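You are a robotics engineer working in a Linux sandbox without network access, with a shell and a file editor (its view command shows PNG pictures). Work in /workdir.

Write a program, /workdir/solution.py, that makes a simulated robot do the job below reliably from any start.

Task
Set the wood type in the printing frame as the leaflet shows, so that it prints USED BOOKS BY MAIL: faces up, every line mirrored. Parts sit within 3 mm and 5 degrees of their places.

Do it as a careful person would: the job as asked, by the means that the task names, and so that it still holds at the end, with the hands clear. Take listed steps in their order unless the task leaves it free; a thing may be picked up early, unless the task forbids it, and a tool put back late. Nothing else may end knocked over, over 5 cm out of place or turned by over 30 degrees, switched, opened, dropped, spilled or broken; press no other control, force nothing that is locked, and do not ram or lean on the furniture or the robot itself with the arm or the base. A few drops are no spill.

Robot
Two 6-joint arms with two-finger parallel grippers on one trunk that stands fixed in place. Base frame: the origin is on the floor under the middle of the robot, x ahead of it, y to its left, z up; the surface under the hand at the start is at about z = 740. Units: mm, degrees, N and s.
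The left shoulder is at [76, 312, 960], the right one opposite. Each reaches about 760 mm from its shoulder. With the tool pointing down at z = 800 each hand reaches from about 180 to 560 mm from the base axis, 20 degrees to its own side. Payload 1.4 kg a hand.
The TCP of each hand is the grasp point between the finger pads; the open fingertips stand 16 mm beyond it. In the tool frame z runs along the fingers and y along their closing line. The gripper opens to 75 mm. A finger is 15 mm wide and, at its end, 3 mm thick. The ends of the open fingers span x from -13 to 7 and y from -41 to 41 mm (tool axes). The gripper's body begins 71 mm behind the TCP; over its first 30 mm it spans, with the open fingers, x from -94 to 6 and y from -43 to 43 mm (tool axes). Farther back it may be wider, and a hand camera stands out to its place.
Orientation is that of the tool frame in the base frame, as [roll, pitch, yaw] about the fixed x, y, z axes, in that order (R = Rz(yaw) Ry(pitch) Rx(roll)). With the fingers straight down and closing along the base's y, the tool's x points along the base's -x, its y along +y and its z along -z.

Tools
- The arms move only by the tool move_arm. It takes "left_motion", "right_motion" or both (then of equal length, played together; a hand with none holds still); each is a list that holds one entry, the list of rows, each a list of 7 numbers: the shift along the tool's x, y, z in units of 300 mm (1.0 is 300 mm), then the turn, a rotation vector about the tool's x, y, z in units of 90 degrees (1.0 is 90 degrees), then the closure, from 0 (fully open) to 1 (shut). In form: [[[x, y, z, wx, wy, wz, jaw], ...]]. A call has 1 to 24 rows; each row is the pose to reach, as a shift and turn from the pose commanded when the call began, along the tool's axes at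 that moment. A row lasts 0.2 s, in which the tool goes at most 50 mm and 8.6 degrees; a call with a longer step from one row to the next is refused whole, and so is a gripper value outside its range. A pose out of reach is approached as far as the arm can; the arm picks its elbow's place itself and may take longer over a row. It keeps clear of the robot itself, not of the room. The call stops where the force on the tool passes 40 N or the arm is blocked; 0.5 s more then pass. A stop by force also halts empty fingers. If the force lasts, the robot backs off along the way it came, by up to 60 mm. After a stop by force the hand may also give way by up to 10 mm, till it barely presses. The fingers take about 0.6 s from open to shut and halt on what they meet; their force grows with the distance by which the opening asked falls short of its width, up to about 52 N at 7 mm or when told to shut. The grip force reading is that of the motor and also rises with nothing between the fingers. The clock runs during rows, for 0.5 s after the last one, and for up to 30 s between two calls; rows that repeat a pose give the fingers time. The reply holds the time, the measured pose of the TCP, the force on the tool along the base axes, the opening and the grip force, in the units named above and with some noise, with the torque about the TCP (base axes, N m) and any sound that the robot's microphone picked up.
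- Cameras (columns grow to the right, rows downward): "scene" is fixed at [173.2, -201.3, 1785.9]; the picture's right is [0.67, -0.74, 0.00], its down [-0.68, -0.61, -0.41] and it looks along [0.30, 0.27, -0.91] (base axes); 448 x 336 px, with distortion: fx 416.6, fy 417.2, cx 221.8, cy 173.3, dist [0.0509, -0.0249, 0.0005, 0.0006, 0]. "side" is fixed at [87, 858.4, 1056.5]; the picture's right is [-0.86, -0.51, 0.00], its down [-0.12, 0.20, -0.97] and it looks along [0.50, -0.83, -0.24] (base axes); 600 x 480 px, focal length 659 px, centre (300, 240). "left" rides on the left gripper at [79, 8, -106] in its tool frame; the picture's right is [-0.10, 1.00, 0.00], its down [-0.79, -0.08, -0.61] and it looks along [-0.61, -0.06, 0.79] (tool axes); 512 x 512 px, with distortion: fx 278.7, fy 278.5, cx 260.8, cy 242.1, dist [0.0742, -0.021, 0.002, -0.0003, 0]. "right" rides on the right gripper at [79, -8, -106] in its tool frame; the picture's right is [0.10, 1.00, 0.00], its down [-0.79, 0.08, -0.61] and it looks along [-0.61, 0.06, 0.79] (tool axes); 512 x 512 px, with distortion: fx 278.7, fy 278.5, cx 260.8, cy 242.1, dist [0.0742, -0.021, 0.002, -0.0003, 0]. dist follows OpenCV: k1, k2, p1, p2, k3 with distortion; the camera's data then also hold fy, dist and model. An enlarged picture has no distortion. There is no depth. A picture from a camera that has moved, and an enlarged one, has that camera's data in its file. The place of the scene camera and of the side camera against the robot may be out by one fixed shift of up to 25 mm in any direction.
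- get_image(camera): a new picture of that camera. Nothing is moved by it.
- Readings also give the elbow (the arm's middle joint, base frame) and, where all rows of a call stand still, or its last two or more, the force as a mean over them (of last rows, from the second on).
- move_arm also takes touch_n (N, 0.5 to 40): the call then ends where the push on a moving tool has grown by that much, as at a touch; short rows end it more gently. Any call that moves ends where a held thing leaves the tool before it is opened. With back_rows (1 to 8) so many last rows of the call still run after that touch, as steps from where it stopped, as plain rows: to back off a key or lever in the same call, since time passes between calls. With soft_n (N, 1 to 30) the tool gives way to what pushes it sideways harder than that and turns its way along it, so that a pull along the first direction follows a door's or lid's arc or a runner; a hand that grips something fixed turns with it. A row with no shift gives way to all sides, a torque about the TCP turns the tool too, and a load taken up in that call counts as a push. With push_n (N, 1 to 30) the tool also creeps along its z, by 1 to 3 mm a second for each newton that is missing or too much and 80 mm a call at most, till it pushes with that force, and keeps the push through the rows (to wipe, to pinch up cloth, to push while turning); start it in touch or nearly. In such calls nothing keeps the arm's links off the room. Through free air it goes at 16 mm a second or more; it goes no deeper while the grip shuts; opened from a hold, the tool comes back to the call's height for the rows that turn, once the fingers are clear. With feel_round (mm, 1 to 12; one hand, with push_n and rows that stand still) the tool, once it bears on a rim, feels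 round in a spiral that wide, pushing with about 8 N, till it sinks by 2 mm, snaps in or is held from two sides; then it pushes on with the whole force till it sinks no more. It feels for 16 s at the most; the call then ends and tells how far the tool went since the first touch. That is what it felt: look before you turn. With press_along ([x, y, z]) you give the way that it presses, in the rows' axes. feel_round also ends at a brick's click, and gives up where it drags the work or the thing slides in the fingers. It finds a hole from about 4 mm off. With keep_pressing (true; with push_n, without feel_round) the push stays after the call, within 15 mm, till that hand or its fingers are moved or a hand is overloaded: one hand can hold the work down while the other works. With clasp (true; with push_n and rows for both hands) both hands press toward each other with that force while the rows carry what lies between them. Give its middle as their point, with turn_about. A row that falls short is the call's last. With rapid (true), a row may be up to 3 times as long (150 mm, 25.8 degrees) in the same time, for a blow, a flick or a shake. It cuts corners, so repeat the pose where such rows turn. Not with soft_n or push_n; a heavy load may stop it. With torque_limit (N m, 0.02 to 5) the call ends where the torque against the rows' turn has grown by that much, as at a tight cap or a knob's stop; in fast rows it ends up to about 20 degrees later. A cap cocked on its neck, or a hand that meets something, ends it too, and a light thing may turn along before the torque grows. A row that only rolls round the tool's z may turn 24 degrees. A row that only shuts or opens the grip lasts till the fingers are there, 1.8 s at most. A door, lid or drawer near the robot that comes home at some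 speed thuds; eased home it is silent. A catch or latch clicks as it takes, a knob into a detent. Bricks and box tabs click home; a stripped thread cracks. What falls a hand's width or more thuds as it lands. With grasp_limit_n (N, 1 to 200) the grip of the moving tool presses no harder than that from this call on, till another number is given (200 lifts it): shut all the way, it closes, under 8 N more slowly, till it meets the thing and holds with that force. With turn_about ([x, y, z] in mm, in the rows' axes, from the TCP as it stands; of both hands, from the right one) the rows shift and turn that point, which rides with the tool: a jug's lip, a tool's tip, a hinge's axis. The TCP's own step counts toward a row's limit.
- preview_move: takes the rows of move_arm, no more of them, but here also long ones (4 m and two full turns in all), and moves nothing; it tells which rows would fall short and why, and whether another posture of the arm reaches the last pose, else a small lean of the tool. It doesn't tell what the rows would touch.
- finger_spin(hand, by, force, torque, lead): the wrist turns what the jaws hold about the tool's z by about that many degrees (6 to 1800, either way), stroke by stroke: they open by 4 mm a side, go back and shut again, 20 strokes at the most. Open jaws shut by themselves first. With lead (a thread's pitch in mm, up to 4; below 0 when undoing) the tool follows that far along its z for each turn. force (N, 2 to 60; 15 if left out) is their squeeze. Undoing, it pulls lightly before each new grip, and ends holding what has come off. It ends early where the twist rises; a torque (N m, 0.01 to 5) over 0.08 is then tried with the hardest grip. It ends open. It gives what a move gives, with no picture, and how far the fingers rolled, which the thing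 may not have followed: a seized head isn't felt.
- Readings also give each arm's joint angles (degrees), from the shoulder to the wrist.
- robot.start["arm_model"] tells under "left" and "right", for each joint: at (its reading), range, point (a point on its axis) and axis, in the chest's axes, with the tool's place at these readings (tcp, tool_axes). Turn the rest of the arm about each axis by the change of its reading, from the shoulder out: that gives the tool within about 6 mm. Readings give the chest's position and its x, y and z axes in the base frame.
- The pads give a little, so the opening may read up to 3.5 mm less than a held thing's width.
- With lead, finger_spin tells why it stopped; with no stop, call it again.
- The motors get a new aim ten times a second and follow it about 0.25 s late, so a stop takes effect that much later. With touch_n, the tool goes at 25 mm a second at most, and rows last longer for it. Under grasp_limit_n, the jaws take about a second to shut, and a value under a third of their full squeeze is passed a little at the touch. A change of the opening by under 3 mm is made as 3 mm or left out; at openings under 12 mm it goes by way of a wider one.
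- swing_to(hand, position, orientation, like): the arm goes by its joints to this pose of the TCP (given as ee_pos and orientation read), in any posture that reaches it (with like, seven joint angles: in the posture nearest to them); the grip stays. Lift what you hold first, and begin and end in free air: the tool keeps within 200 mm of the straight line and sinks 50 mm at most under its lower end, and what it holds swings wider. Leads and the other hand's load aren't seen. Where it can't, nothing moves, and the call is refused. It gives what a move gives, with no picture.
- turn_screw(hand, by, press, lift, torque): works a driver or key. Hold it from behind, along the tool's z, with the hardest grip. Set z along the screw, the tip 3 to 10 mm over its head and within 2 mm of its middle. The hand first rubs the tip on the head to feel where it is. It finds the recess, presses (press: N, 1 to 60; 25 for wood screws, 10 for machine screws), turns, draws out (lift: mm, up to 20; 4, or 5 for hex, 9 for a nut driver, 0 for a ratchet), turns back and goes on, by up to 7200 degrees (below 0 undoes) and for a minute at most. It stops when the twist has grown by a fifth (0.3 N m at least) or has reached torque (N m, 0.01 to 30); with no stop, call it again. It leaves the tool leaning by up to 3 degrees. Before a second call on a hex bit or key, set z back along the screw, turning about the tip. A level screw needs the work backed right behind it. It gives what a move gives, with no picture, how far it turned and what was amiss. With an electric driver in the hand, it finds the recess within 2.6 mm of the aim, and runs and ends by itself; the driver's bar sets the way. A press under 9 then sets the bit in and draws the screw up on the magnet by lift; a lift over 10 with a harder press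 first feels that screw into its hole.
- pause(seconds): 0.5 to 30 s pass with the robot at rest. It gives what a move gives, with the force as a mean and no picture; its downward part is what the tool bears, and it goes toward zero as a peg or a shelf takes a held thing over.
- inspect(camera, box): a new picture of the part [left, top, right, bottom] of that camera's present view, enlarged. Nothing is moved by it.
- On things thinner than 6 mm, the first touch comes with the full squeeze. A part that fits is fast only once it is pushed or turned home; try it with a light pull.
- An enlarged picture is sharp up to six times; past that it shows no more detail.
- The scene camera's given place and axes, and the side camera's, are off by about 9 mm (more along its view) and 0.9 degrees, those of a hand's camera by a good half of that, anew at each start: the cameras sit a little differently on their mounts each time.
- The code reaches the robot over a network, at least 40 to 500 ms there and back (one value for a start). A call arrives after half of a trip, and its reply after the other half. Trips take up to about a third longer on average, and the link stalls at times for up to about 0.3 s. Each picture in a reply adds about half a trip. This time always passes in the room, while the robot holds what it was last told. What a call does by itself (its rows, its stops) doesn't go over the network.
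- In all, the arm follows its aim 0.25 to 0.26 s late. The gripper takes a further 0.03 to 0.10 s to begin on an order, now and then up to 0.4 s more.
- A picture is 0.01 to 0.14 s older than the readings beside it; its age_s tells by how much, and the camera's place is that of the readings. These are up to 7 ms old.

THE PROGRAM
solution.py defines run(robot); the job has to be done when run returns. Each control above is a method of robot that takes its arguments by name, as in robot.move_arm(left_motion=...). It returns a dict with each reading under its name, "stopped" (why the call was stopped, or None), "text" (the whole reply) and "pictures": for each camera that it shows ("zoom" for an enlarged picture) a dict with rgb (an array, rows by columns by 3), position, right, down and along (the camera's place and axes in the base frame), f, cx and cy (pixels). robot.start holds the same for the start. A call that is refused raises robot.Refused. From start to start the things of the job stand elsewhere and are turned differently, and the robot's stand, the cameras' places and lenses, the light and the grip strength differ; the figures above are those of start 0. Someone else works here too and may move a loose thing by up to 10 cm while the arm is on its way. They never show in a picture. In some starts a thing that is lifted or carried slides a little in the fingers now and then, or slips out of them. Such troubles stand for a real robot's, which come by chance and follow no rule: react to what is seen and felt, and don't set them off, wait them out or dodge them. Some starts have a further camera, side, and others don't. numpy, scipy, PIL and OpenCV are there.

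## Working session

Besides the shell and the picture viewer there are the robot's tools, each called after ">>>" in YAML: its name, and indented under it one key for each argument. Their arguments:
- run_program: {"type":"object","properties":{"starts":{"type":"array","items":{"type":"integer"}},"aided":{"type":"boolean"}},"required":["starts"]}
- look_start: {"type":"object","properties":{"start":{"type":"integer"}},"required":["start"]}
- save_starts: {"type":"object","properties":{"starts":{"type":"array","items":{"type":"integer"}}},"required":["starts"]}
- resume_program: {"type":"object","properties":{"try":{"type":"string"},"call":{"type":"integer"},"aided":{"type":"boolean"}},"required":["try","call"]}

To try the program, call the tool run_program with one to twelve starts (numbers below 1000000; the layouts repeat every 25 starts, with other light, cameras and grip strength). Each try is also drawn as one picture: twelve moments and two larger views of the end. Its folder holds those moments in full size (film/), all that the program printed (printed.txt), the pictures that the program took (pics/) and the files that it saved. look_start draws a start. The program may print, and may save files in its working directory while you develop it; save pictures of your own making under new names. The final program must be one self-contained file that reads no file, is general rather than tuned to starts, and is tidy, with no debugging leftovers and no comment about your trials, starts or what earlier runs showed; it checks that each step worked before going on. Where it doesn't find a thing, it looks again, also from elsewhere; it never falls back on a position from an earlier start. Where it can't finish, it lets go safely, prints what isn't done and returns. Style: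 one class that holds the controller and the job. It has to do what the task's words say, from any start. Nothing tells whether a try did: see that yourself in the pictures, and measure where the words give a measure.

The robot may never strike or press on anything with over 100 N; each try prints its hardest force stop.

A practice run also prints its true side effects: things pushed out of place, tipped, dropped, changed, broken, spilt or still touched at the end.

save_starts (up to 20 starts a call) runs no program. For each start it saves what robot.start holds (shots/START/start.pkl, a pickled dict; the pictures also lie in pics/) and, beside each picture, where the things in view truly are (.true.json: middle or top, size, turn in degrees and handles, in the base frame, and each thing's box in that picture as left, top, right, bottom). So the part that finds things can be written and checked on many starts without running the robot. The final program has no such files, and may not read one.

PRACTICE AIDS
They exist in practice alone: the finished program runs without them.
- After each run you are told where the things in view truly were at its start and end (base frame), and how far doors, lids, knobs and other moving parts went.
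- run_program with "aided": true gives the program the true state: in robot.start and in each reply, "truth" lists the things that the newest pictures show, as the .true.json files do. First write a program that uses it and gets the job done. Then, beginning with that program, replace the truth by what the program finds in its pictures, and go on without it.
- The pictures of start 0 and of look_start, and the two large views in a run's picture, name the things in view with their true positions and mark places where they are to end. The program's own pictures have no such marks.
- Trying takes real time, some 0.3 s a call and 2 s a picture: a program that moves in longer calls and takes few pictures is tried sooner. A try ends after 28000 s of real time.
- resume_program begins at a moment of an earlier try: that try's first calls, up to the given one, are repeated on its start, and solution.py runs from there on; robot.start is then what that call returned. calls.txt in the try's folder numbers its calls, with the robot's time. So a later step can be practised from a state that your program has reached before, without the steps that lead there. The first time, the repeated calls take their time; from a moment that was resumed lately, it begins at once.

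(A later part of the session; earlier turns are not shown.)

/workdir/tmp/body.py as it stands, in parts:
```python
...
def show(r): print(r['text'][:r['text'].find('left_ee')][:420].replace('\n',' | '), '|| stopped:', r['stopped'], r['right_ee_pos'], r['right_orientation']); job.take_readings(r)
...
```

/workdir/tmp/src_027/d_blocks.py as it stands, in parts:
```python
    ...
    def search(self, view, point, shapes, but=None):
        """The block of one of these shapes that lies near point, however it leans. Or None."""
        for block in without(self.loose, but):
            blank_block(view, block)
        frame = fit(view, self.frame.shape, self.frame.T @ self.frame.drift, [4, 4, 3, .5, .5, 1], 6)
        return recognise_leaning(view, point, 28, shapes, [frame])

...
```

View /workdir/tmp/show.png

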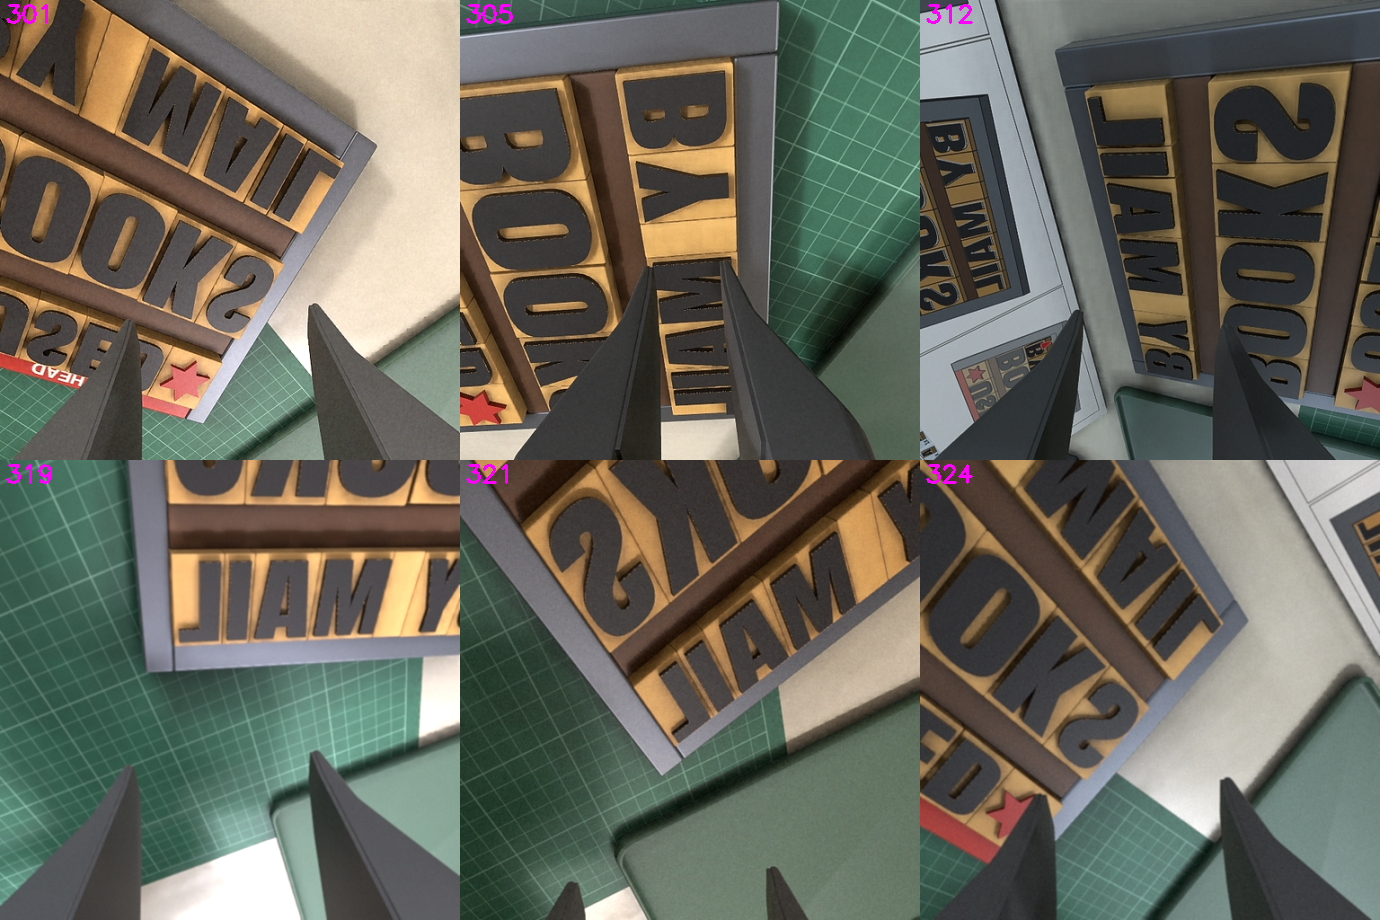

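View /workdir/runs/063_start305/film.png

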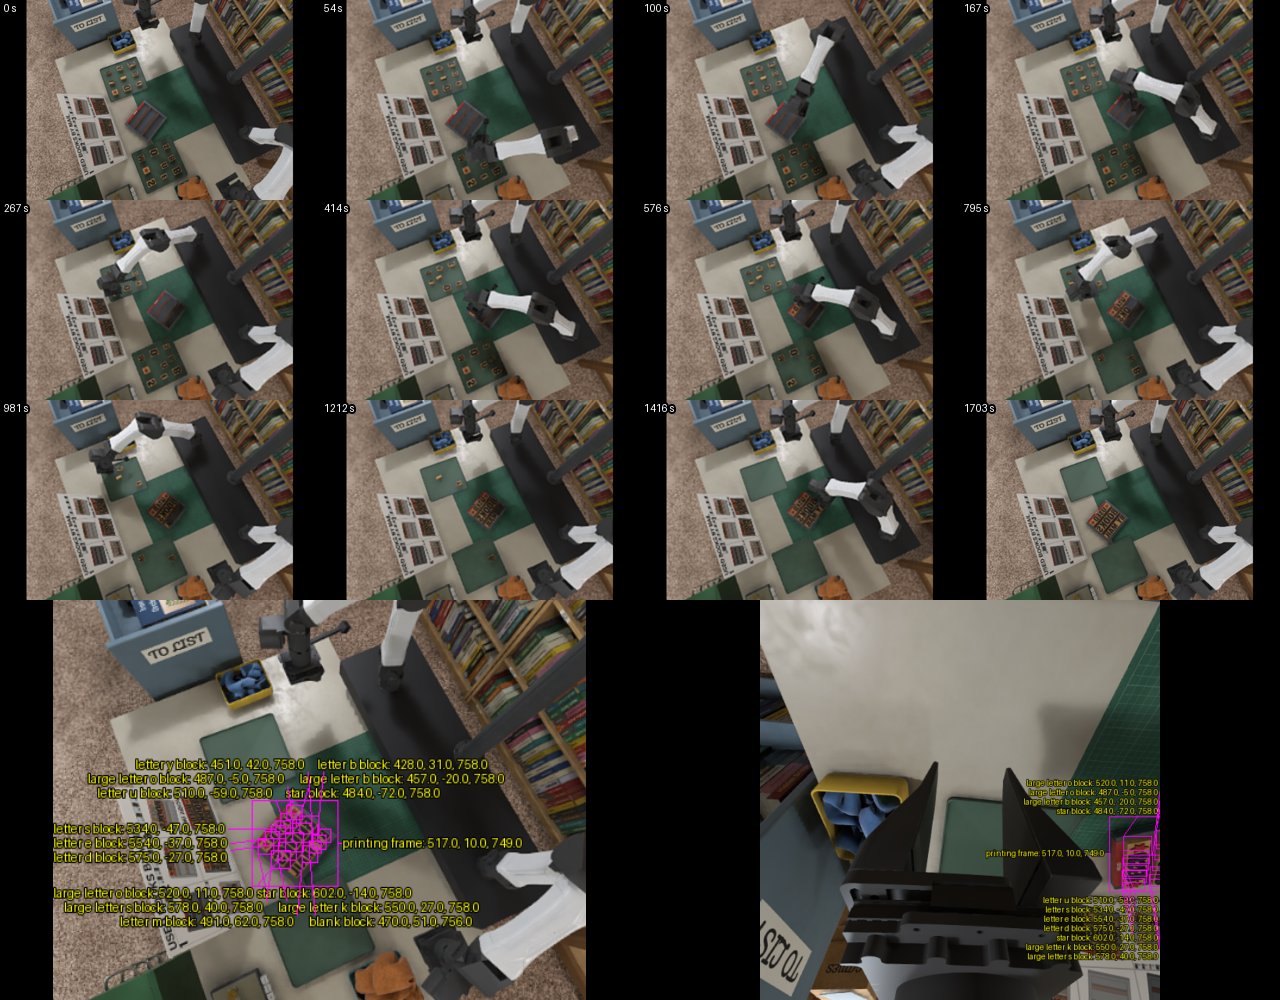

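```bash
cd /workdir && sed -n 1,58p solution.py; grep -n "^class \|    def " solution.py | awk -F'def ' '{printf "%s ", $2}' | sed 's/(self[^)]*)://g' | fold -w 200; awk '{ $1="";$2="";$3=""; print }' runs/062_start303/calls.txt | sort | uniq -c | sort -rn | head; ls runs/063_start305/film runs/063_start305/pics | tail -30 | tr '\n' ' '
```

```text
"""Sets wood type in a printing frame so that it prints USED BOOKS BY MAIL.

Lengths are in mm. A pose is a 4 x 4 matrix. The frame's x runs along its rows and its y toward
the HEAD rail; a block's x runs across its letter, its y toward the letter's top, its z to the face.
"""
from collections import Counter
from itertools import islice, product
from types import SimpleNamespace as NS

import cv2
import numpy as np
from numpy.linalg import inv, norm
from scipy.optimize import least_squares
from scipy.spatial.transform import Rotation

# The forme as the leaflet shows it from above: each row's y, its blocks' depth, letters and widths.
LINES = [(58.6, 36, "*DESU*", (32, 27, 21, 24, 28, 32)),
         (0.0, 48, "SKOOB", (29, 33, 35, 35, 32)),
         (-58.6, 36, "LIAM YB", (22, 13, 29, 34, 15, 26, 25))]
SYMMETRIC = "*OI "
BODY_H, TYPE_H = 20.0, 23.0
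FLOOR, RIM, WALL, HALF_ROW = 7.0, 19.0, 14.0, 83.0
PLAY, ROW_PLAY = 0.6, 2.0           # the room that a row leaves across and along it
TABLE = 740.0

# Mirrored outlines, in per cent of the half size of the letter.
GLYPHS = {
    "*": "0,-93 -28,-44 -89,-46 -56,0 -89,46 -28,44 0,93 28,44 89,46 56,0 89,-46 28,-44",
    "A": "-100,-100 -63,100 63,100 100,-100 29,-100 23,-68 -23,-68 -29,-100/-17,-35 17,-35 0,70",
    "B": "-68,-91 -89,-76 -100,-49 -100,-25 -92,-6 -78,5 -55,11 -83,21 -95,34 -95,64 -85,82 -64,94 "
         "-34,100 100,100 100,-100 -21,-100 -46,-97/20,-66 20,-7 -10,-8 -20,-17 -20,-52 -12,-62/"
         "20,24 20,69 -4,69 -15,63 -15,33 -5,25",
    "D": "-78,-87 -95,-66 -100,-39 -100,61 -89,80 -68,93 -36,100 100,100 100,-100 -25,-100 -51,-97/"
         "18,-65 18,66 -12,63 -20,51 -20,-54 -12,-62",
    "E": "-100,-100 -100,-61 -1,-61 -1,-15 -90,-15 -90,23 -1,23 -1,61 -94,61 -94,100 100,100 100,-100",
    "I": "-100,-100 -100,100 100,100 100,-100",
    "K": "-100,-100 -48,8 -90,100 -13,100 23,22 23,100 100,100 100,-100 23,-100 23,-8 -20,-100",
    "L": "-100,-100 -100,-65 0,-65 0,100 100,100 100,-100",
    "M": "-100,-100 -100,100 -22,100 0,-24 22,100 100,100 100,-100 53,-100 53,38 23,-100 -23,-100 "
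         "-53,38 -53,-100",
    "O": "-42,-97 -74,-87 -90,-73 -100,-50 -100,50 -90,75 -74,87 -42,97 0,100 42,97 74,87 90,75 "
         "100,50 100,-50 90,-73 74,-87 42,-97 0,-100/0,-64 14,-60 19,-50 19,50 14,60 0,64 -14,60 "
         "-19,50 -19,-50 -14,-60",
    "S": "-31,-100 -67,-91 -86,-78 -100,-55 -100,-28 -91,-15 -77,-3 11,41 21,53 11,63 -6,64 -16,56 "
         "-16,42 -96,42 -96,56 -84,78 -62,92 -23,100 23,100 62,92 85,80 97,61 97,39 75,15 -9,-27 "
         "-19,-38 -19,-58 -3,-64 14,-61 19,-53 19,-25 99,-25 98,-58 85,-79 62,-92 22,-100",
    "U": "-75,-87 -93,-70 -100,-52 -100,100 -21,100 -21,-50 -14,-61 0,-64 14,-61 21,-50 21,100 "
         "100,100 100,-52 93,-70 75,-87 39,-97 0,-100 -39,-97",
    "Y": "-37,-100 -37,-33 -100,100 -23,100 0,35 23,100 100,100 37,-33 37,-100",
}

# Materials and their colours as log(red / green), log(blue / green).
GROUND, STEEL, BROWN, RED, WOOD, INK = range(6)
CHROMA = np.array([[-.3, -.15], [-.02, .05], [.26, -.2], [.95, -.12], [.23, -.5], [0, 0]])
PALE = np.array([.02, -.07])


# ---------------------------------------------------------------- geometry
on_map(T, points):  __init__ take_readings hand read_joints command_for bare_table strain reaches drive trail move lifted travel fly park grip camera look viewpoints(self, arm, target, distances, slan
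ts=(12,)): face nearest_arms on_table spot_frame settle(T, reaches): see_frame(self, name, radius, half, turns=(0,)): note_frame find_frame see_fingertips mount_misses calibrate unpack(x): misses(x): 
sight_frame study_frame align_scene clash way_to_work way_home frame_grip drag draw_frame fetch_frame obstacles known_blocks missing on_frame unknown_wood admit identify scan side_views examine rummag
e still_there survey find_spots sight grip_key distrust table_cost grips hooked slot_strain slot_cost slot_grips resting_poses righting_cost best_rest plan lower rise holding release measure_hold pick
 put_down see_row see_held align room insert press seat_miss note_seat confirm_seat look_into proofread unseat due strays advance free_hands take_stock set_type work give_up     648    move_arm
    203    inspect
866_zoom.json 866_zoom.png 868_zoom.json 868_zoom.png 870_zoom.json 870_zoom.png 873_zoom.json 873_zoom.png 875_zoom.json 875_zoom.png 877_zoom.json 877_zoom.png 879_zoom.json 879_zoom.png 881_zoom.json 881_zoom.png 886_zoom.json 886_zoom.png 891_zoom.json 891_zoom.png 898_zoom.json 898_zoom.png 901_zoom.json 901_zoom.png 904_zoom.json 904_zoom.png 906_zoom.json 906_zoom.png 908_zoom.json 908_zoom.png 
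```

```bash
cd /workdir && sed -n '/    def free_hands/,$p' solution.py; sed -n '/    def drive/,/    def grip(/p' solution.py
```

```text
    def free_hands(self):
        """Lift the hands off the work and put down what they hold."""
        for arm in self.arms.values():
            if self.holding(arm):
                self.rise(arm)
                arm.block.T = self.hand(arm) @ arm.hold
                rest = self.best_rest(arm.block, NS(arm=arm, hold=arm.hold), None)
                if rest.T is None:
                    raise RuntimeError(f"there is no place to put the {arm.block.shape.name} block down")
                self.put_down(arm, rest.T)
            elif not arm.parked:
                arm.block = None
                self.grip(arm, max(arm.opening + 6, 24))
                self.rise(arm)

    def take_stock(self):
        """Get ready, at the start or after a mishap: free the hands, then see how everything stands."""
        self.free_hands()
        for arm in self.arms.values():
            if len(arm.tips) < 2:
                self.see_fingertips(arm)
        self.find_frame()
        if not self.frame_places:
            self.study_frame(6)
        if len(self.frame_places) < 2:
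            self.fetch_frame()
            self.study_frame(4)
        elif not all(self.slot_grips(slot) for slot in self.due()):
            self.fetch_frame()
        for slot in self.due()[:1]:
            if slot.tried:
                self.look_into(slot)
        self.survey()
        if self.missing():
            self.loose = []
            self.proofread()
            self.survey()

    def set_type(self):
        """Fill the slots in their order, put the frame back and check every block from close by."""
        for _ in range(120):
            if self.shaken and not self.strays():
                self.proofread()
            elif self.due():
                self.advance(self.due()[0])
                self.shaken |= not self.due()
            elif self.returns and norm(self.way_home()) > 20:
                self.unchecked = list(self.slots)
                self.draw_frame(self.way_home())
                self.returns -= 1
            elif self.unchecked:
                self.look_into(self.unchecked[0])
                del self.unchecked[0]
            else:
                return self.park()
        raise RuntimeError("the work is not getting on")

    def work(self):
        """Do the job. After a mishap, take stock and go on, unless there are too many without a block being set."""
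        mishaps = Counter()
        while mishaps[len(self.due())] < PATIENCE and sum(mishaps.values()) < MISHAPS:
            try:
                self.take_stock()
                self.set_type()
                print(f"The type is set, and the frame stands {norm(self.way_home()):.0f} mm from where it stood.")
                return
            except Exception as mishap:
                print(f"Taking stock again: {mishap}.")
                mishaps[len(self.due())] += 1
                self.shaken = True
        self.give_up()

    def give_up(self):
        """Let go, clear the hands and tell what is left undone."""
        try:
            self.free_hands()
            self.park()
        except Exception as mishap:
            print(f"The hands are not clear: {mishap}.")
        if self.due():
            print("Not set:", ", ".join(slot.shape.name for slot in self.due()))
        else:
            print("The type is set, but has not all been checked.")
        if norm(self.way_home()) > 20:
            print("The frame is not back in its place.")


def run(robot):
    Typesetter(robot).work()
    def drive(self, arm, poses, step=35, free=True, **options):
        """Lead the hand through true poses. In free air, learn by how much the arm trails its command."""
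        commands = [arm.command]
        for T in poses:
            last = commands[-1]
            d = offset(last, self.command_for(arm, T))
            count = int(max(norm(d[:3]) / step, norm(d[3:]) / min(8, step / 2))) + 1
            commands += [nudge(last, d * (k + 1) / count) for k in range(count)]
        commands = commands[1:] + commands[-1:] * (3 if step > 20 else 1)
        for first in range(0, len(commands), 22):
            batch = commands[first:first + 22]
            rows = [[*(offset(arm.command, T) / [300, 300, 300, 90, 90, 90]).tolist(), arm.jaw] for T in batch]
            reply = self.robot.move_arm(**{arm.name + "_motion": [rows]}, **options)
            self.take_readings(reply)
            arm.command, arm.parked = batch[-1], False
            arm.adrift |= "short by" in reply["text"]
            if reply["stopped"]:
                arm.command = arm.read
                raise RuntimeError(f"the {arm.name} arm stopped: {reply['stopped']}")
        if free:
            if arm.adrift or norm(self.trail(arm)[:3]) > 20 + 4 * norm(arm.force):
                arm.command, arm.adrift = arm.read, False       # the robot has cut the command short
            arm.lead = self.trail(arm)

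    def trail(self, arm):
        return np.r_[arm.command[:3, 3] - arm.read[:3, 3], turn_of(arm.command @ inv(arm.read))]

    def move(self, arm, poses, tolerance, step=35):
        """Drive through free air, then correct till the hand is within tolerance (mm) of the last pose."""
        for _ in range(4):
            self.drive(arm, poses, step)
            miss = offset(poses[-1], self.hand(arm))
            if max(norm(miss[:3]), 2 * norm(miss[3:])) < tolerance:
                return
            if norm(arm.lead[:3]) > 35:
                break
            poses = poses[-1:]
        if norm(miss[:3]) > tolerance + 4:
            arm.lead = np.zeros(6)
            self.drive(arm, [self.hand(arm)])
            raise RuntimeError(f"the {arm.name} hand is held up")

    def lifted(self, arm, T, extra=0.0):
        """T, raised where needed so that the hand and its load pass over the type and the robot's beam."""
        points = np.vstack([finger_points(75, sign) for sign in (-1, 1)])
        if arm.block:
            points = np.vstack([points, apply(arm.hold, arm.block.shape.corners)])
        body = apply(T, HAND)
        over_type = self.table + TRANSIT + extra - apply(T, points)[:, 2].min()
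        over_beam = BEAM_TOP - body[body[:, 0] < BEAM_FRONT, 2]
        return shift(0, 0, max(0, over_type, *over_beam)) @ T

    def travel(self, arm, goal, tolerance=4):
        """Go up, across by the joints and down to goal, with the other arm out of the way."""
        self.park(but=arm)
        self.fly(arm, goal, tolerance)

    def fly(self, arm, goal, tolerance):
        """Go to goal in an arch: the faster the arm moves, the lower it may sag."""
        ends = [self.lifted(arm, T) for T in (self.hand(arm), goal)]
        q0, q1 = (inverse(arm.chain, T) for T in ends)
        d = offset(*ends)
        count = int(max(norm(d[:3]) / 25, norm(d[3:]) / 5, np.degrees(abs(q1 - q0).max()) / 4.7)) + 1
        between = [self.lifted(arm, forward(arm.chain, q0 + (q1 - q0) * np.sin(phase / 2) ** 2)[0],
                               min(ARCH, 3 * count) * np.sin(phase)) for phase in np.pi * np.arange(1, count) / count]
        self.move(arm, [ends[0], *between, ends[1], goal], tolerance, 45)

    def park(self, but=None):
        for arm in self.arms.values():
            if arm is not but and not arm.parked:
                self.fly(arm, pose(downward(0), [260, 400 * arm.side, self.table + 170]), 15)
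                arm.parked = True

    def grip(self, arm, opening, force=200):
```

```bash
cd /workdir && for r in 062_start303 063_start312; do echo $r; ls runs/$r/pics | grep -v json | grep -v zoom | tr '\n' ' '; echo; python3 - <<EOF
import glob,json
prev=None
out=[]
for f in sorted(glob.glob('runs/$r/pics/*_zoom.json'),key=lambda f:int(f.split('/')[-1].split('_')[0])):
    d=json.load(open(f)); p=d['position']
    if p[2]>1500: out.append(f.split('/')[-1].split('_')[0])
print('scene zooms',out)
EOF
done; cat dev/zooms.py
```

```text
062_start303
000_left.png 000_right.png 000_scene.png 000_side.png 
scene zooms ['021', '022', '066', '128', '129', '130', '131', '132', '134', '135', '136', '137', '138', '139', '140', '804', '835', '836', '837', '839']
063_start312
000_left.png 000_right.png 000_scene.png 000_side.png 
scene zooms ['028', '029', '070', '139', '140', '141', '142', '143', '144', '145', '146', '147', '148', '149', '754', '800', '801', '802', '804', '839', '840']
# zooms.py RUN t0 t1 [step] : montage of the program's own pictures between two robot times
import sys,glob,cv2,os,json,numpy as np
run,t0,t1=sys.argv[1],float(sys.argv[2]),float(sys.argv[3]); step=int(sys.argv[4]) if len(sys.argv)>4 else 1
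S=int(os.environ.get('S',230)); W=1400//S
fs=sorted(glob.glob(f'/workdir/runs/{run}/pics/*_zoom.png'),key=lambda f:int(f.split('/')[-1].split('_')[0]))
calls=[l.split() for l in open(f'/workdir/runs/{run}/calls.txt') if 'inspect' in l]
assert len(calls)==len(fs),(len(calls),len(fs))
ims=[]
for f,c in list(zip(fs,calls)):
    if t0<=float(c[1])<=t1:
        if os.environ.get('HAND') and json.load(open(f[:-3]+'json'))['position'][2]>1500: continue
        im=cv2.imread(f); h,w=im.shape[:2]; s=int(min(h,w)*float(os.environ.get('CROP',1))); im=im[(h-s)//2:(h+s)//2,(w-s)//2:(w+s)//2]
        im=cv2.resize(np.clip(im*1.3,0,255).astype(np.uint8),(S,S),interpolation=cv2.INTER_AREA); cv2.putText(im,f'{c[0]} {float(c[1]):.0f}s',(3,16),0,.55,(255,0,255),2); ims.append(im)
ims=ims[::step][:W*W]; print(len(ims))
while len(ims)%W: ims.append(ims[0]*0)
cv2.imwrite('/workdir/tmp/show.png',np.vstack([np.hstack(ims[i:i+W]) for i in range(0,len(ims),W)]))
```

```bash
cd /workdir && python3 - <<'EOF'
import glob,json
for run,n in (('062_start303',804),('063_start312',754)):
    fs=sorted(glob.glob(f'runs/{run}/pics/*_zoom.png'),key=lambda f:int(f.split('/')[-1].split('_')[0]))
    calls=[l.split() for l in open(f'runs/{run}/calls.txt') if 'inspect' in l]
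    for f,c in zip(fs,calls):
        k=int(f.split('/')[-1].split('_')[0])
        if n-25<=k<=n: print(run,k,c[:2])
    c0=[c for f,c in zip(fs,calls) if int(f.split('/')[-1].split('_')[0])==n][0]
    print(' | '.join(l.strip() for l in open(f'runs/{run}/calls.txt').readlines()[int(c0[0])-18:int(c0[0])]))
EOF
```

```text
062_start303 782 ['723', '1441.2']
062_start303 790 ['731', '1459.2']
062_start303 792 ['733', '1463.2']
062_start303 794 ['735', '1467.9']
062_start303 797 ['737', '1474.8']
062_start303 801 ['741', '1481.9']
062_start303 804 ['744', '1491.6']
727 1447.5 s move_arm | 728 1449.0 s move_arm | 729 1454.2 s move_arm | 730 1459.0 s move_arm | 731 1459.2 s inspect | 732 1463.0 s move_arm | 733 1463.2 s inspect | 734 1467.7 s move_arm | 735 1467.9 s inspect | 736 1474.6 s move_arm | 737 1474.8 s inspect | 738 1479.2 s move_arm | 739 1480.2 s move_arm | 740 1481.7 s move_arm | 741 1481.9 s inspect | 742 1489.3 s move_arm | 743 1491.4 s move_arm | 744 1491.6 s inspect
063_start312 732 ['675', '1341.4']
063_start312 738 ['680', '1349.2']
063_start312 740 ['682', '1356.2']
063_start312 743 ['685', '1363.1']
063_start312 745 ['687', '1367.7']
063_start312 747 ['689', '1374.6']
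063_start312 751 ['693', '1381.9']
063_start312 754 ['696', '1391.5']
679 1349.0 s move_arm | 680 1349.2 s inspect | 681 1356.0 s move_arm | 682 1356.2 s inspect | 683 1360.3 s move_arm | 684 1362.9 s move_arm | 685 1363.1 s inspect | 686 1367.5 s move_arm | 687 1367.7 s inspect | 688 1374.4 s move_arm | 689 1374.6 s inspect | 690 1379.4 s move_arm | 691 1380.3 s move_arm | 692 1381.7 s move_arm | 693 1381.9 s inspect | 694 1390.2 s move_arm | 695 1391.3 s move_arm | 696 1391.5 s inspect
```

```bash
cd /workdir && S=340 python3 dev/zooms.py 062_start303 1460 1483 && cp tmp/show.png tmp/a.png && S=340 python3 dev/zooms.py 063_start312 1362 1383 && python3 -c "
import cv2,numpy as np
a=cv2.imread('tmp/a.png');b=cv2.imread('tmp/show.png');cv2.imwrite('tmp/show.png',np.vstack([a,b]))"; sed -n '/    def lower/,/    def measure_hold/p' solution.py; sed -n '/    def insert/,/    def seat_miss/p' solution.py
```

```text
4
4
    def lower(self, arm, goal):
        """Sink to goal, unless something is in the way."""
        self.drive(arm, [goal @ shift(0, 0, -14), goal], 12, free=False)
        if self.hand(arm)[2, 3] - goal[2, 3] > 5:
            raise RuntimeError(f"something is under the {arm.name} hand")

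    def rise(self, arm):
        self.drive(arm, [self.lifted(arm, shift(0, 0, 3) @ self.hand(arm))], 14)

    def holding(self, arm):
        return arm.block is not None and abs(arm.opening + 1 - arm.width) < 3.5

    def release(self, arm, slack):
        self.grip(arm, arm.width + 2 * slack)
        arm.block = None
        self.rise(arm)

    def measure_hold(self, arm, view, others):
    def insert(self, arm, slot):
        """Hook the block's low edge behind a long wall, swing it level, sink it and slide it up to its neighbour."""
        start, end = self.room(slot)
        clear, pushed = start + 3.5 + slot.shape.width / 2, slot.x - 4.5
        x = pushed if end - clear - slot.shape.width / 2 < 3 else clear
        if x == pushed and slot.index == 0:
            x = clear = (start + end) / 2
        sides = sorted((-1, 1), key=lambda side: self.slot_strain(arm, arm.hold, slot, side))
        sides = [side for side in sides if self.slot_strain(arm, arm.hold, slot, side) < np.inf]
        for side in (sides * 4)[:4]:
            high, low = (self.hooked(slot, side, clear, 3, z, HOOK_TILT) for z in (TRANSIT - 2, RIM + 3))
            self.travel(arm, self.frame.T @ high @ inv(arm.hold), 2)
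            frame = self.align(arm, slot, high, [2.5, 4, 4, 3, 3, 3])
            self.move(arm, [frame @ low @ inv(arm.hold)], .9, 10)
            frame = self.align(arm, slot, low, [1.5, 1.2, 1.2, 1.5, 1.2, .7])
            bite = apply(inv(arm.hold), finger_points(arm.width, 1))[:, 2].min()
            depth = max(FLOOR - 1, RIM - bite)
            if depth > RIM - 6:
                raise RuntimeError(f"the {slot.shape.name} block sits too deep between the fingers")
            steps = [(3, RIM + 3, HOOK_TILT), (3, RIM - 2.5, HOOK_TILT), (-4, RIM - 2.5, HOOK_TILT),
                     (-4, RIM - 4, 0), (-3, depth, 0)]
            path = [frame @ self.hooked(slot, side, x, *step) @ inv(arm.hold) for step in steps for _ in range(2)]
            slot.tried, slot.presses = True, 0
            self.drive(arm, path, 5, free=False)
            frame, block, _ = self.see_held(arm, slot)
            if apply(block, slot.shape.corners[::2])[:, 2].max() < RIM - 3:
                snug = max(pushed, clear - 4.5) if slot.shape.narrow else pushed
                heights = [max(depth, block[2, 3], FLOOR) + .7] * 2 + [depth]
                self.drive(arm, [frame @ shift(snug, slot.y, z) @ inv(arm.hold) for z in heights], 4, free=False)
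                self.release(arm, 4.5)
                return self.confirm_seat(arm, slot)
            self.rise(arm)
        raise RuntimeError(f"the {slot.shape.name} block does not go into its slot")

    def press(self, slot):
        """Press a block that stands proud home with the fingertips."""
        ways = self.slot_grips(slot)
        if not ways:
            raise RuntimeError(f"the {slot.shape.name} block is out of reach")
        arm, touch = ways[0].arm, slot.seat @ shift(0, 0, BITE + TYPE_H - BODY_H) @ inv(ways[0].hold)
        slot.presses += 1
        self.grip(arm, slot.shape.depth - 14)
        self.travel(arm, shift(0, 0, 24) @ self.frame.T @ touch, 3)
        touch = self.see_row(arm, slot)[1] @ touch
        self.move(arm, [shift(0, 0, 12) @ touch], 1.5, 12)
        for depth in range(4, 29, 6):
            self.drive(arm, [shift(0, 0, -depth) @ touch], 8, free=False)
            if arm.force[2] > PRESS_N:
                break
        self.drive(arm, [shift(0, 0, 3) @ touch], 10, free=False)
        self.grip(arm, slot.shape.depth + 9)
        self.rise(arm)
        self.confirm_seat(arm, slot)

    def seat_miss(self, view, frame, slot, least=.6):
```

View /workdir/tmp/show.png

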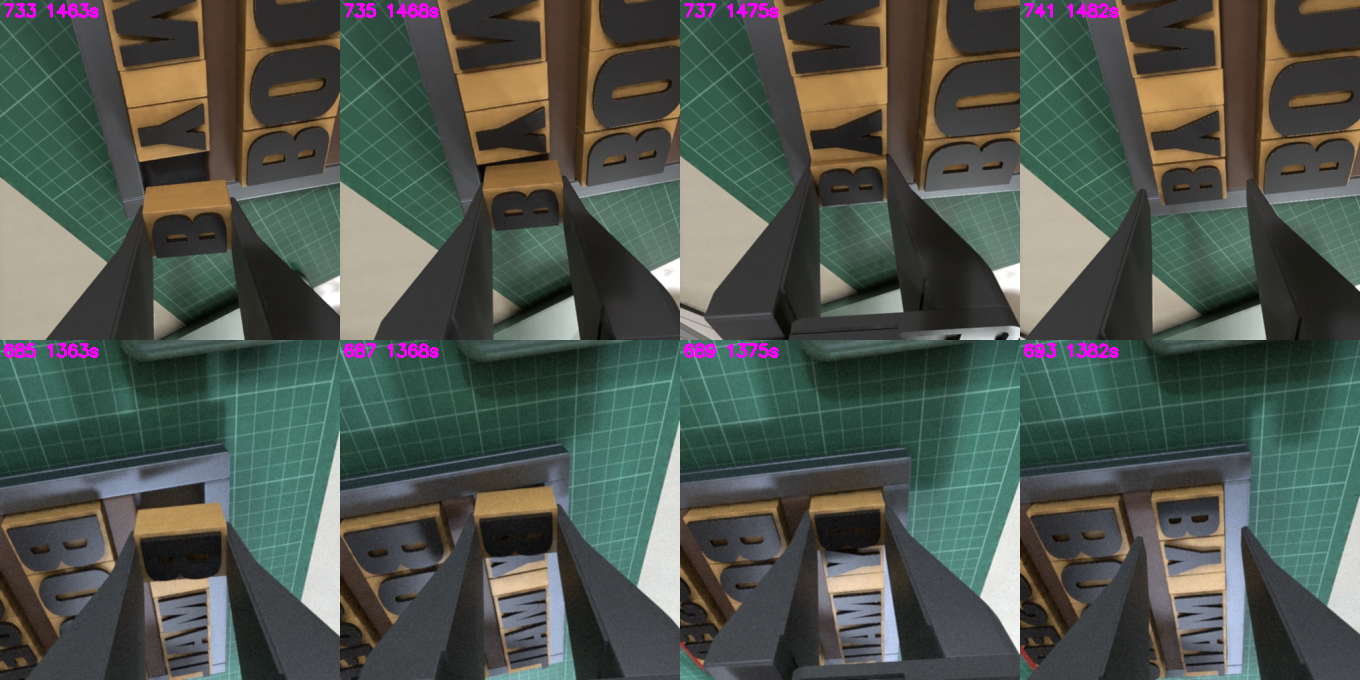

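```bash
cd /workdir && sed -n '744,775p' runs/062_start303/calls.txt | tr '\n' '|'; echo; sed -n '696,742p' runs/063_start312/calls.txt | tr '\n' '|'; echo; sed -n '/    def clash/,/    def obstacles/p' solution.py; cat dev/build.sh
```

```text
744 1491.6 s inspect|745 1499.0 s move_arm|746 1504.1 s move_arm|747 1506.2 s move_arm|748 1506.4 s inspect|749 1509.2 s move_arm|750 1510.7 s move_arm|751 1512.3 s move_arm|752 1513.5 s move_arm|753 1514.8 s move_arm|754 1516.1 s move_arm|755 1517.4 s move_arm|756 1518.7 s move_arm|757 1520.0 s move_arm|758 1521.1 s move_arm|759 1522.2 s move_arm|760 1523.5 s move_arm|761 1524.8 s move_arm|762 1525.8 s move_arm|763 1527.1 s move_arm|764 1528.4 s move_arm|765 1529.7 s move_arm|766 1531.0 s move_arm|767 1532.2 s move_arm|768 1533.8 s move_arm|769 1534.8 s move_arm|770 1535.9 s move_arm|771 1537.0 s move_arm|772 1538.5 s move_arm|773 1543.6 s move_arm|774 1545.5 s move_arm|775 1545.6 s inspect|
696 1391.5 s inspect|697 1401.3 s move_arm|698 1403.7 s move_arm|699 1403.9 s inspect|700 1409.7 s move_arm|701 1411.8 s move_arm|702 1417.0 s move_arm|703 1419.9 s move_arm|704 1420.1 s inspect|705 1426.6 s move_arm|706 1431.8 s move_arm|707 1434.7 s move_arm|708 1439.8 s move_arm|709 1441.0 s move_arm|710 1441.2 s inspect|711 1443.1 s move_arm|712 1444.7 s move_arm|713 1445.8 s move_arm|714 1447.1 s move_arm|715 1448.4 s move_arm|716 1449.7 s move_arm|717 1451.0 s move_arm|718 1452.3 s move_arm|719 1453.5 s move_arm|720 1454.8 s move_arm|721 1456.1 s move_arm|722 1457.4 s move_arm|723 1458.7 s move_arm|724 1460.0 s move_arm|725 1461.1 s move_arm|726 1462.5 s move_arm|727 1463.8 s move_arm|728 1465.1 s move_arm|729 1466.2 s move_arm|730 1467.5 s move_arm|731 1468.6 s move_arm|732 1470.0 s move_arm|733 1471.3 s move_arm|734 1472.9 s move_arm|735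 1474.0 s move_arm|736 1475.6 s move_arm|737 1476.5 s move_arm|738 1478.0 s move_arm|739 1483.2 s move_arm|740 1484.3 s move_arm|741 1484.5 s inspect|742 1488.5 s inspect|
    def clash(self, T, opening, bodies):
        """How many of a set of points on the fingers come within a millimetre of the table or the bodies."""
        sections = ((16, -7, 3.5), (11, -12, 5), (5, -18, 7), (-5, -28, 10), (-20, -43, 15))
        points = apply(T, [(x, sign * (opening / 2 + y), z) for z, back, thick in sections
                           for x in np.linspace(back, 6, 6) for y in (0, thick) for sign in (-1, 1)])
        count = (points[:, 2] < self.table + 1).sum()
        for body in bodies:
            if norm(body.T[:2, 3] - T[:2, 3]) < 180:
                inside = apply(inv(body.T), points)[:, None]
                top = body.shape.high + [1, 1, 0] + np.outer(body.shape.stuff == WOOD, [0, 0, TYPE_H - BODY_H])
                count += ((inside > body.shape.low - 1) & (inside < top)).all(2).any(1).sum()
        return count

    def way_to_work(self):
        x, y = self.frame.T[:2, 3]
        return np.array([WORK_X - x, np.clip(y, -WORK_Y, WORK_Y) - y, 0])

    def way_home(self):
        """The way back to where the frame stood when it was first taken hold of."""
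        return np.zeros(3) if self.frame.home is None else np.r_[(self.frame.home - self.frame.T)[:2, 3], 0]

    def frame_grip(self, route):
        """The grip on a wall, or on a block set in the frame, that best draws the frame along route."""
        F = self.frame.T
        way = F[:3, :3].T @ route / norm(route)
        handles = [(x, y, yaw, WALL) for x in np.linspace(-66, 66, 7) for y in (-84, 84) for yaw in (0, 180)]
        handles += [(x, y, yaw, WALL) for x in (-90, 90) for y in (-58, -8, 0, 8, 58) for yaw in (-90, 90)]
        handles += [(*slot.seat[:2, 3], yaw, slot.shape.depth) for slot in self.slots for yaw in (0, 180)
                    if slot.seat is not None and not slot.shape.narrow]
        options = []
        for (x, y, yaw, width), tilt, share in product(handles, (0, -14, 14, -28, 28), (1, .85, .6)):
            height, slack, penalty = (FLOOR + 2, 9, 0) if width == WALL else (RIM + 1.2, 4.5, 40)
            key = "frame", round(x), round(y), yaw
            penalty += 40 * (x * way[0] + y * way[1] < 0) + 500 * (1 - share) + 25 * self.bad_grips[key]
            options.append(NS(cost=abs(x * way[1] - y * way[0]) + abs(tilt) + penalty, key=key, x=x, y=y,
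                              T=F @ pinch_pose(downward(yaw, tilt), [x, y], height), route=share * route,
                              width=width, opening=width + 2 * slack))
        for grip, arm in product(sorted(options, key=lambda option: option.cost), self.arms.values()):
            if (self.reaches(arm, *(shift(*step) @ grip.T for step in [(0, 0, 0), (0, 0, 40), grip.route]))
                    and not self.clash(grip.T, grip.opening, self.obstacles())):
                return arm, grip
        raise RuntimeError("the frame cannot be gripped")

    def drag(self, arm, goal, width):
        """Drag the frame in short steps without pressing it down. A block is lifted no more than just off its floor."""
        route = (goal - self.hand(arm))[:2, 3]
        for _ in range(70):
            here = self.hand(arm)[:3, 3]
            left, lift = (goal[:3, 3] - here)[:2], goal[2, 3] + 1 - here[2]
            stuck = norm(arm.force) > 34 or norm(arm.lead[:3]) > 125 or arm.adrift
            if left @ route < 7 * norm(route) or stuck or abs(arm.opening - width) > 6:
                return
            if width == WALL:
                lift = .7 * (arm.force[2] + 4)
            elif arm.force[2] > 2 and lift > -2:
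                lift = .7 * arm.force[2]
            stride = np.interp(arm.force[2], [3, 8.5], [14, 3])
            ahead = np.r_[left * min(1, stride / norm(left)), np.clip(lift, -4, 7)]
            self.drive(arm, [pose(goal[:3, :3], here + ahead)], 10, free=False)
            arm.lead = self.trail(arm)

    def draw_frame(self, route):
        """Draw the frame over the table along route, and see where it has got to."""
        arm, grip = self.frame_grip(route)
        self.bad_grips[grip.key] += 1
        self.grip(arm, grip.opening)
        self.travel(arm, shift(0, 0, 40) @ grip.T)
        T = shift(*(self.see_row(arm, grip, 130)[1] - self.frame.T)[:3, 3]) @ grip.T
        self.move(arm, [shift(0, 0, 20) @ T], 1.5)
        self.lower(arm, T)
        self.grip(arm, 0)
        lead, start = arm.lead, self.hand(arm)
        if self.frame.home is None:
            self.frame.home = self.frame.T
        try:
            self.drag(arm, shift(*grip.route) @ pose(T[:3, :3], start[:3, 3]), grip.width)
        finally:
            arm.lead = lead
            self.drive(arm, [shift(0, 0, (start - self.hand(arm))[2, 3] - 2) @ self.hand(arm)], 12, free=False)
            self.grip(arm, grip.opening)
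        self.bad_grips[grip.key] -= norm((self.hand(arm) - start)[:2, 3]) > norm(grip.route) / 2
        self.frame.T = self.on_table(self.hand(arm) @ inv(start) @ self.frame.T)
        self.drive(arm, [shift(0, 0, 40) @ self.hand(arm)], 15)
        self.face(arm, self.frame.T[:3, 3], (300, 250))
        found = self.see_frame(arm.name, 260, 130, range(0, 360, 6))
        if found:
            self.note_frame(found.T)
        else:
            self.find_frame()

    def fetch_frame(self):
        for _ in range(5):
            if norm(self.way_to_work()) < 18:
                return
            self.draw_frame(self.way_to_work())
        raise RuntimeError("the frame does not come within reach")

    # ------------------------------------------------------------ finding the blocks

    def obstacles(self, but=None):
#!/bin/bash
# build.sh [final | dev "python body" [run call]]
cd /workdir
cat src/a_geom.py src/b_vision.py src/c_job.py src/d_blocks.py > solution.py
if [ "$1" = dev ]; then
  cat dev/harness.py >> solution.py
  if [ -n "$3" ]; then echo "RESUME=('/workdir/runs/$3',$4)" >> solution.py; else echo "RESUME=None" >> solution.py; fi
  echo "def dev_main(job):" >> solution.py
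  echo "${2:-job.work()}" | sed 's/^/    /' >> solution.py
fi
python3 -c "import ast;ast.parse(open('solution.py').read())"
```

```bash
cd /workdir && cmp solution.py tmp/solution_062.py && cat > solution.py <<'EOF'
def run(robot):
    s = robot.start
    print(s.get("stopped"))
    print(s["text"][:900])
    robot.get_image(camera="right")
    robot.get_image(camera="left")
EOF
```

```text
(no output)
```

>>> resume_program:
  try: "runs/063_start312"
  call: 734

```text
start 312: the program ran to its end; ended at 1474 s after 2 calls; force stops 0; side effects: type is still touched; type does not stay where it was left; type does not stay where it was left; picture: runs/064_start312/film.png
truly, at the start (base frame, mm): printing frame middle [583.0, -41.0, 749.0], turned 90.0 degrees; star block middle [635.0, 220.0, 756.0], turned -89.0 degrees; letter u block middle [555.0, 220.0, 756.0], turned -91.0 degrees; letter s block middle [475.0, 148.0, 756.0], turned -90.0 degrees; letter e block middle [555.0, 292.0, 756.0], turned -88.0 degrees; letter d block middle [475.0, -360.0, 756.0], turned -89.0 degrees; star block middle [635.0, -288.0, 756.0], turned -89.0 degrees; large letter b block middle [475.0, 292.0, 756.0], turned -87.0 degrees; large letter o block middle [555.0, -288.0, 756.0], turned -94.0 degrees; large letter o block middle [555.0, 148.0, 756.0], turned -95.0 degrees; large letter k block middle [475.0, -432.0, 756.0], turned -86.0 degrees; large letter s block middle [635.0, 292.0, 756.0], turned -89.0 degrees; letter b block middle [475.0, 220.0, 756.0], turned -87.0 degrees; letter y block middle [475.0, -288.0, 756.0], turned -92.0 degrees; blank block middle [538.0, -340.0, 754.0], turned -120.0 degrees; letter m block middle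 [635.0, 148.0, 756.0], turned -93.0 degrees
truly, at the end (base frame, mm): printing frame middle [507.0, -43.0, 749.0], turned 93.0 degrees; star block middle [444.0, 20.0, 759.0], turned -87.0 degrees; letter u block middle [446.0, -10.0, 760.0], turned 93.0 degrees; letter s block middle [448.0, -36.0, 762.0], turned 92.0 degrees; letter e block middle [449.0, -59.0, 764.0], turned 91.0 degrees; letter d block middle [450.0, -84.0, 758.0], turned 93.0 degrees; star block middle [451.0, -113.0, 758.0], turned -87.0 degrees; large letter b block middle [503.0, 22.0, 758.0], turned 93.0 degrees; large letter o block middle [506.0, -46.0, 758.0], turned -87.0 degrees; large letter o block middle [505.0, -11.0, 758.0], turned -87.0 degrees; large letter k block middle [508.0, -80.0, 758.0], turned 93.0 degrees; large letter s block middle [510.0, -111.0, 758.0], turned 93.0 degrees; letter b block middle [561.0, 29.0, 758.0], turned 93.0 degrees; letter y block middle [563.0, 3.0, 758.0], turned 93.0 degrees; blank block middle [564.0, -17.0, 756.0], turned -87.0 degrees; letter m block middle [565.0, -42.0, 758.0], turned 93.0 degrees
stopped in row 3 (right hand): the arm was blocked; the commanded pose is now the measured one
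clock: 1472.9
left_ee_pos: [260.8, 396.5, 909.7]
left_orientation: [-178.1, -0.9, 178.7]
left_wrist_force: [0.5, 0.1, 0.2]
left_wrist_torque: [0.0, 0.02, 0.02]
left_width: 45.4
left_gripper_force: 0.1
left_joint angles: [-22.2, 1.8, 0.0, 119.2, 60.6, 88.6, -23.5]
left_elbow: [85.8, 310.9, 1224.1]
right_ee_pos: [452.5, -64.1, 784.0]
right_orientation: [173.6, 13.4, -90.8]
right_wrist_force: [-1.4, -0.5, 1.0]
right_wrist_torque: [0.01, 0.05, 0.27]
right_width: 34.8
right_gripper_force: 59.6
right_joint angles: [30.3, 54.9, 0.0, 68.0, 55.7, 75.2, -59.5]
right_elbow: [263.9, -181.0, 1111.9]
right joints allow a turn about the tool's z of: [180.0, -50.0]
chest position: [0.1, 0.1, 959.8]
chest axes: [[1.0, 0.0, 0.0], [0.0, 1.0, 0.0], [0.0, 0.0, 1.0]]
stops so far: 1
stopped in row 3 (right hand): the arm was blocked; the commanded pose is now the measured one
```

>>> resume_program:
  try: "runs/062_start303"
  call: 768

```text
start 303: the program ran to its end; ended at 1534 s after 2 calls; force stops 0; side effects: type is still touched; picture: runs/065_start303/film.png
truly, at the start (base frame, mm): printing frame middle [518.0, 66.0, 749.0], turned 64.0 degrees; star block middle [631.0, 371.0, 756.0], turned -88.0 degrees; letter u block middle [535.0, 397.0, 756.0], turned -9.0 degrees; letter s block middle [472.0, 297.0, 756.0], turned -90.0 degrees; letter e block middle [550.0, 442.0, 756.0], turned -87.0 degrees; letter d block middle [475.0, -210.0, 756.0], turned -89.0 degrees; star block middle [635.0, -138.0, 756.0], turned -89.0 degrees; large letter b block middle [470.0, 441.0, 756.0], turned -86.0 degrees; large letter o block middle [555.0, -138.0, 756.0], turned -94.0 degrees; large letter o block middle [552.0, 298.0, 756.0], turned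 -94.0 degrees; large letter k block middle [475.0, -282.0, 756.0], turned -86.0 degrees; large letter s block middle [630.0, 443.0, 756.0], turned -88.0 degrees; letter b block middle [471.0, 369.0, 756.0], turned -87.0 degrees; letter y block middle [475.0, -138.0, 756.0], turned -92.0 degrees; blank block middle [526.0, -217.0, 754.0], turned 136.0 degrees; letter m block middle [632.0, 299.0, 756.0], turned -92.0 degrees
truly, at the end (base frame, mm): printing frame middle [461.0, 67.0, 749.0], turned 61.0 degrees; star block middle [377.0, 37.0, 758.0], turned -119.0 degrees; letter u block middle [427.0, 126.0, 758.0], turned 61.0 degrees; letter s block middle [414.0, 104.0, 758.0], turned 61.0 degrees; letter e block middle [403.0, 84.0, 758.0], turned 61.0 degrees; letter d block middle [391.0, 63.0, 758.0], turned 61.0 degrees; star block middle [441.0, 153.0, 758.0], turned -119.0 degrees; large letter b block middle [494.0, 125.0, 758.0], turned 61.0 degrees; large letter o block middle [478.0, 95.0, 762.0], turned -118.0 degrees; large letter o block middle [459.0, 64.0, 758.0], turned -119.0 degrees; large letter k block middle [443.0, 35.0, 758.0], turned 61.0 degrees; large letter s block middle [428.0, 7.0, 758.0], turned 61.0 degrees; letter b block middle [546.0, 99.0, 758.0], turned 61.0 degrees; letter y block middle [533.0, 77.0, 758.0], turned 61.0 degrees; blank block middle [523.0, 59.0, 756.0], turned 61.0 degrees; letter m block middle [512.0, 37.0, 758.0], turned 61.0 degrees
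stopped in row 3 (left hand): the arm was blocked; the commanded pose is now the measured one
clock: 1533.8
left_ee_pos: [480.2, 94.6, 780.3]
left_orientation: [175.8, -2.4, -115.7]
left_wrist_force: [-0.9, -1.9, 0.8]
left_wrist_torque: [-0.04, 0.01, -0.06]
left_width: 47.1
left_gripper_force: 53.1
left_joint angles: [20.0, 59.5, 0.0, 61.8, 63.2, 88.0, 84.2]
left_elbow: [293.1, 215.0, 1093.9]
right_ee_pos: [259.5, -410.1, 913.9]
right_orientation: [-178.1, 4.6, 178.4]
right_wrist_force: [-0.3, 0.1, -0.3]
right_wrist_torque: [-0.01, 0.01, -0.02]
right_width: 51.6
right_gripper_force: 0.0
right_joint angles: [-24.7, -3.6, 0.0, 122.7, 55.9, 89.9, -22.9]
right_elbow: [63.0, -301.0, 1223.1]
left joints allow a turn about the tool's z of: [210.0, -30.0]
chest position: [-0.1, 0.0, 960.0]
chest axes: [[1.0, 0.0, 0.0], [0.0, 1.0, 0.0], [0.0, 0.0, 1.0]]
stops so far: 1
stopped in row 3 (left hand): the arm was blocked; the commanded pose is now the measured one
```

```bash
cd /workdir && cp tmp/solution_062.py solution.py
```

```text
(no output)
```

```bash
cd /workdir && cmp solution.py tmp/solution_062.py && echo same && grep -n "open(\|pickle\|truth\|imwrite\|np.save\|np.load\|print(" solution.py; python3 - <<'EOF'
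import ast,re
s=open('solution.py').read()
t=ast.parse(s)
names={n.name for n in ast.walk(t) if isinstance(n,ast.FunctionDef)}
print('unused defs:',[n for n in names if len(re.findall(r'\b'+n+r'\b',s))<2 and n not in('run','__init__')])
consts=set(re.findall(r'\b[A-Z][A-Z_]{2,}\b',s))
print('single-use caps:',[c for c in consts if len(re.findall(r'\b'+c+r'\b',s))<2])
print([l.strip() for l in s.splitlines() if re.search(r'(?i)\b(trial|debug|todo|start \d|earlier run|tuned|seed)\b',l)])
EOF
grep -n "#" solution.py | grep -v -- "-----" | sed 's/.*# //' | cut -c1-110
```

```text
same
1847:                print(f"The type is set, and the frame stands {norm(self.way_home()):.0f} mm from where it stood.")
1850:                print(f"Taking stock again: {mishap}.")
1861:            print(f"The hands are not clear: {mishap}.")
1863:            print("Not set:", ", ".join(slot.shape.name for slot in self.due()))
1865:            print("The type is set, but has not all been checked.")
1867:            print("The frame is not back in its place.")
unused defs: []
single-use caps: ['BOOKS', 'DESU', 'BORDER_CONSTANT', 'USED', 'MORPH_CLOSE', 'HEAD', 'INTER_LINEAR', 'SKOOB', 'LIAM', 'TM_CCORR', 'MAIL']
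[]
The forme as the leaflet shows it from above: each row's y, its blocks' depth, letters and widths.
the room that a row leaves across and along it
Mirrored outlines, in per cent of the half size of the letter.
Materials and their colours as log(red / green), log(blue / green).
a nearly straight elbow may snap through
how far ahead the middle of the searched area lies
how far ahead, and at most aside, the frame's slots are all in reach
height over the table at which things are carried, and how much more at speed
height over a grip from which the hand looks at it
how far the fingertips reach down a block that is to be set
a narrow block tips easily, so it has to stand on the floor before it is let go
how high a set block may seem to stand after none, one and two presses
how many mishaps are borne in all, and over one block
how far aside the hands may come down for a close look
how the hand may lean in a grip
a narrow block that lies on its side needs these to be stood up
the robot has cut the command short
one picture of a bare side tells little of how high it lies
```

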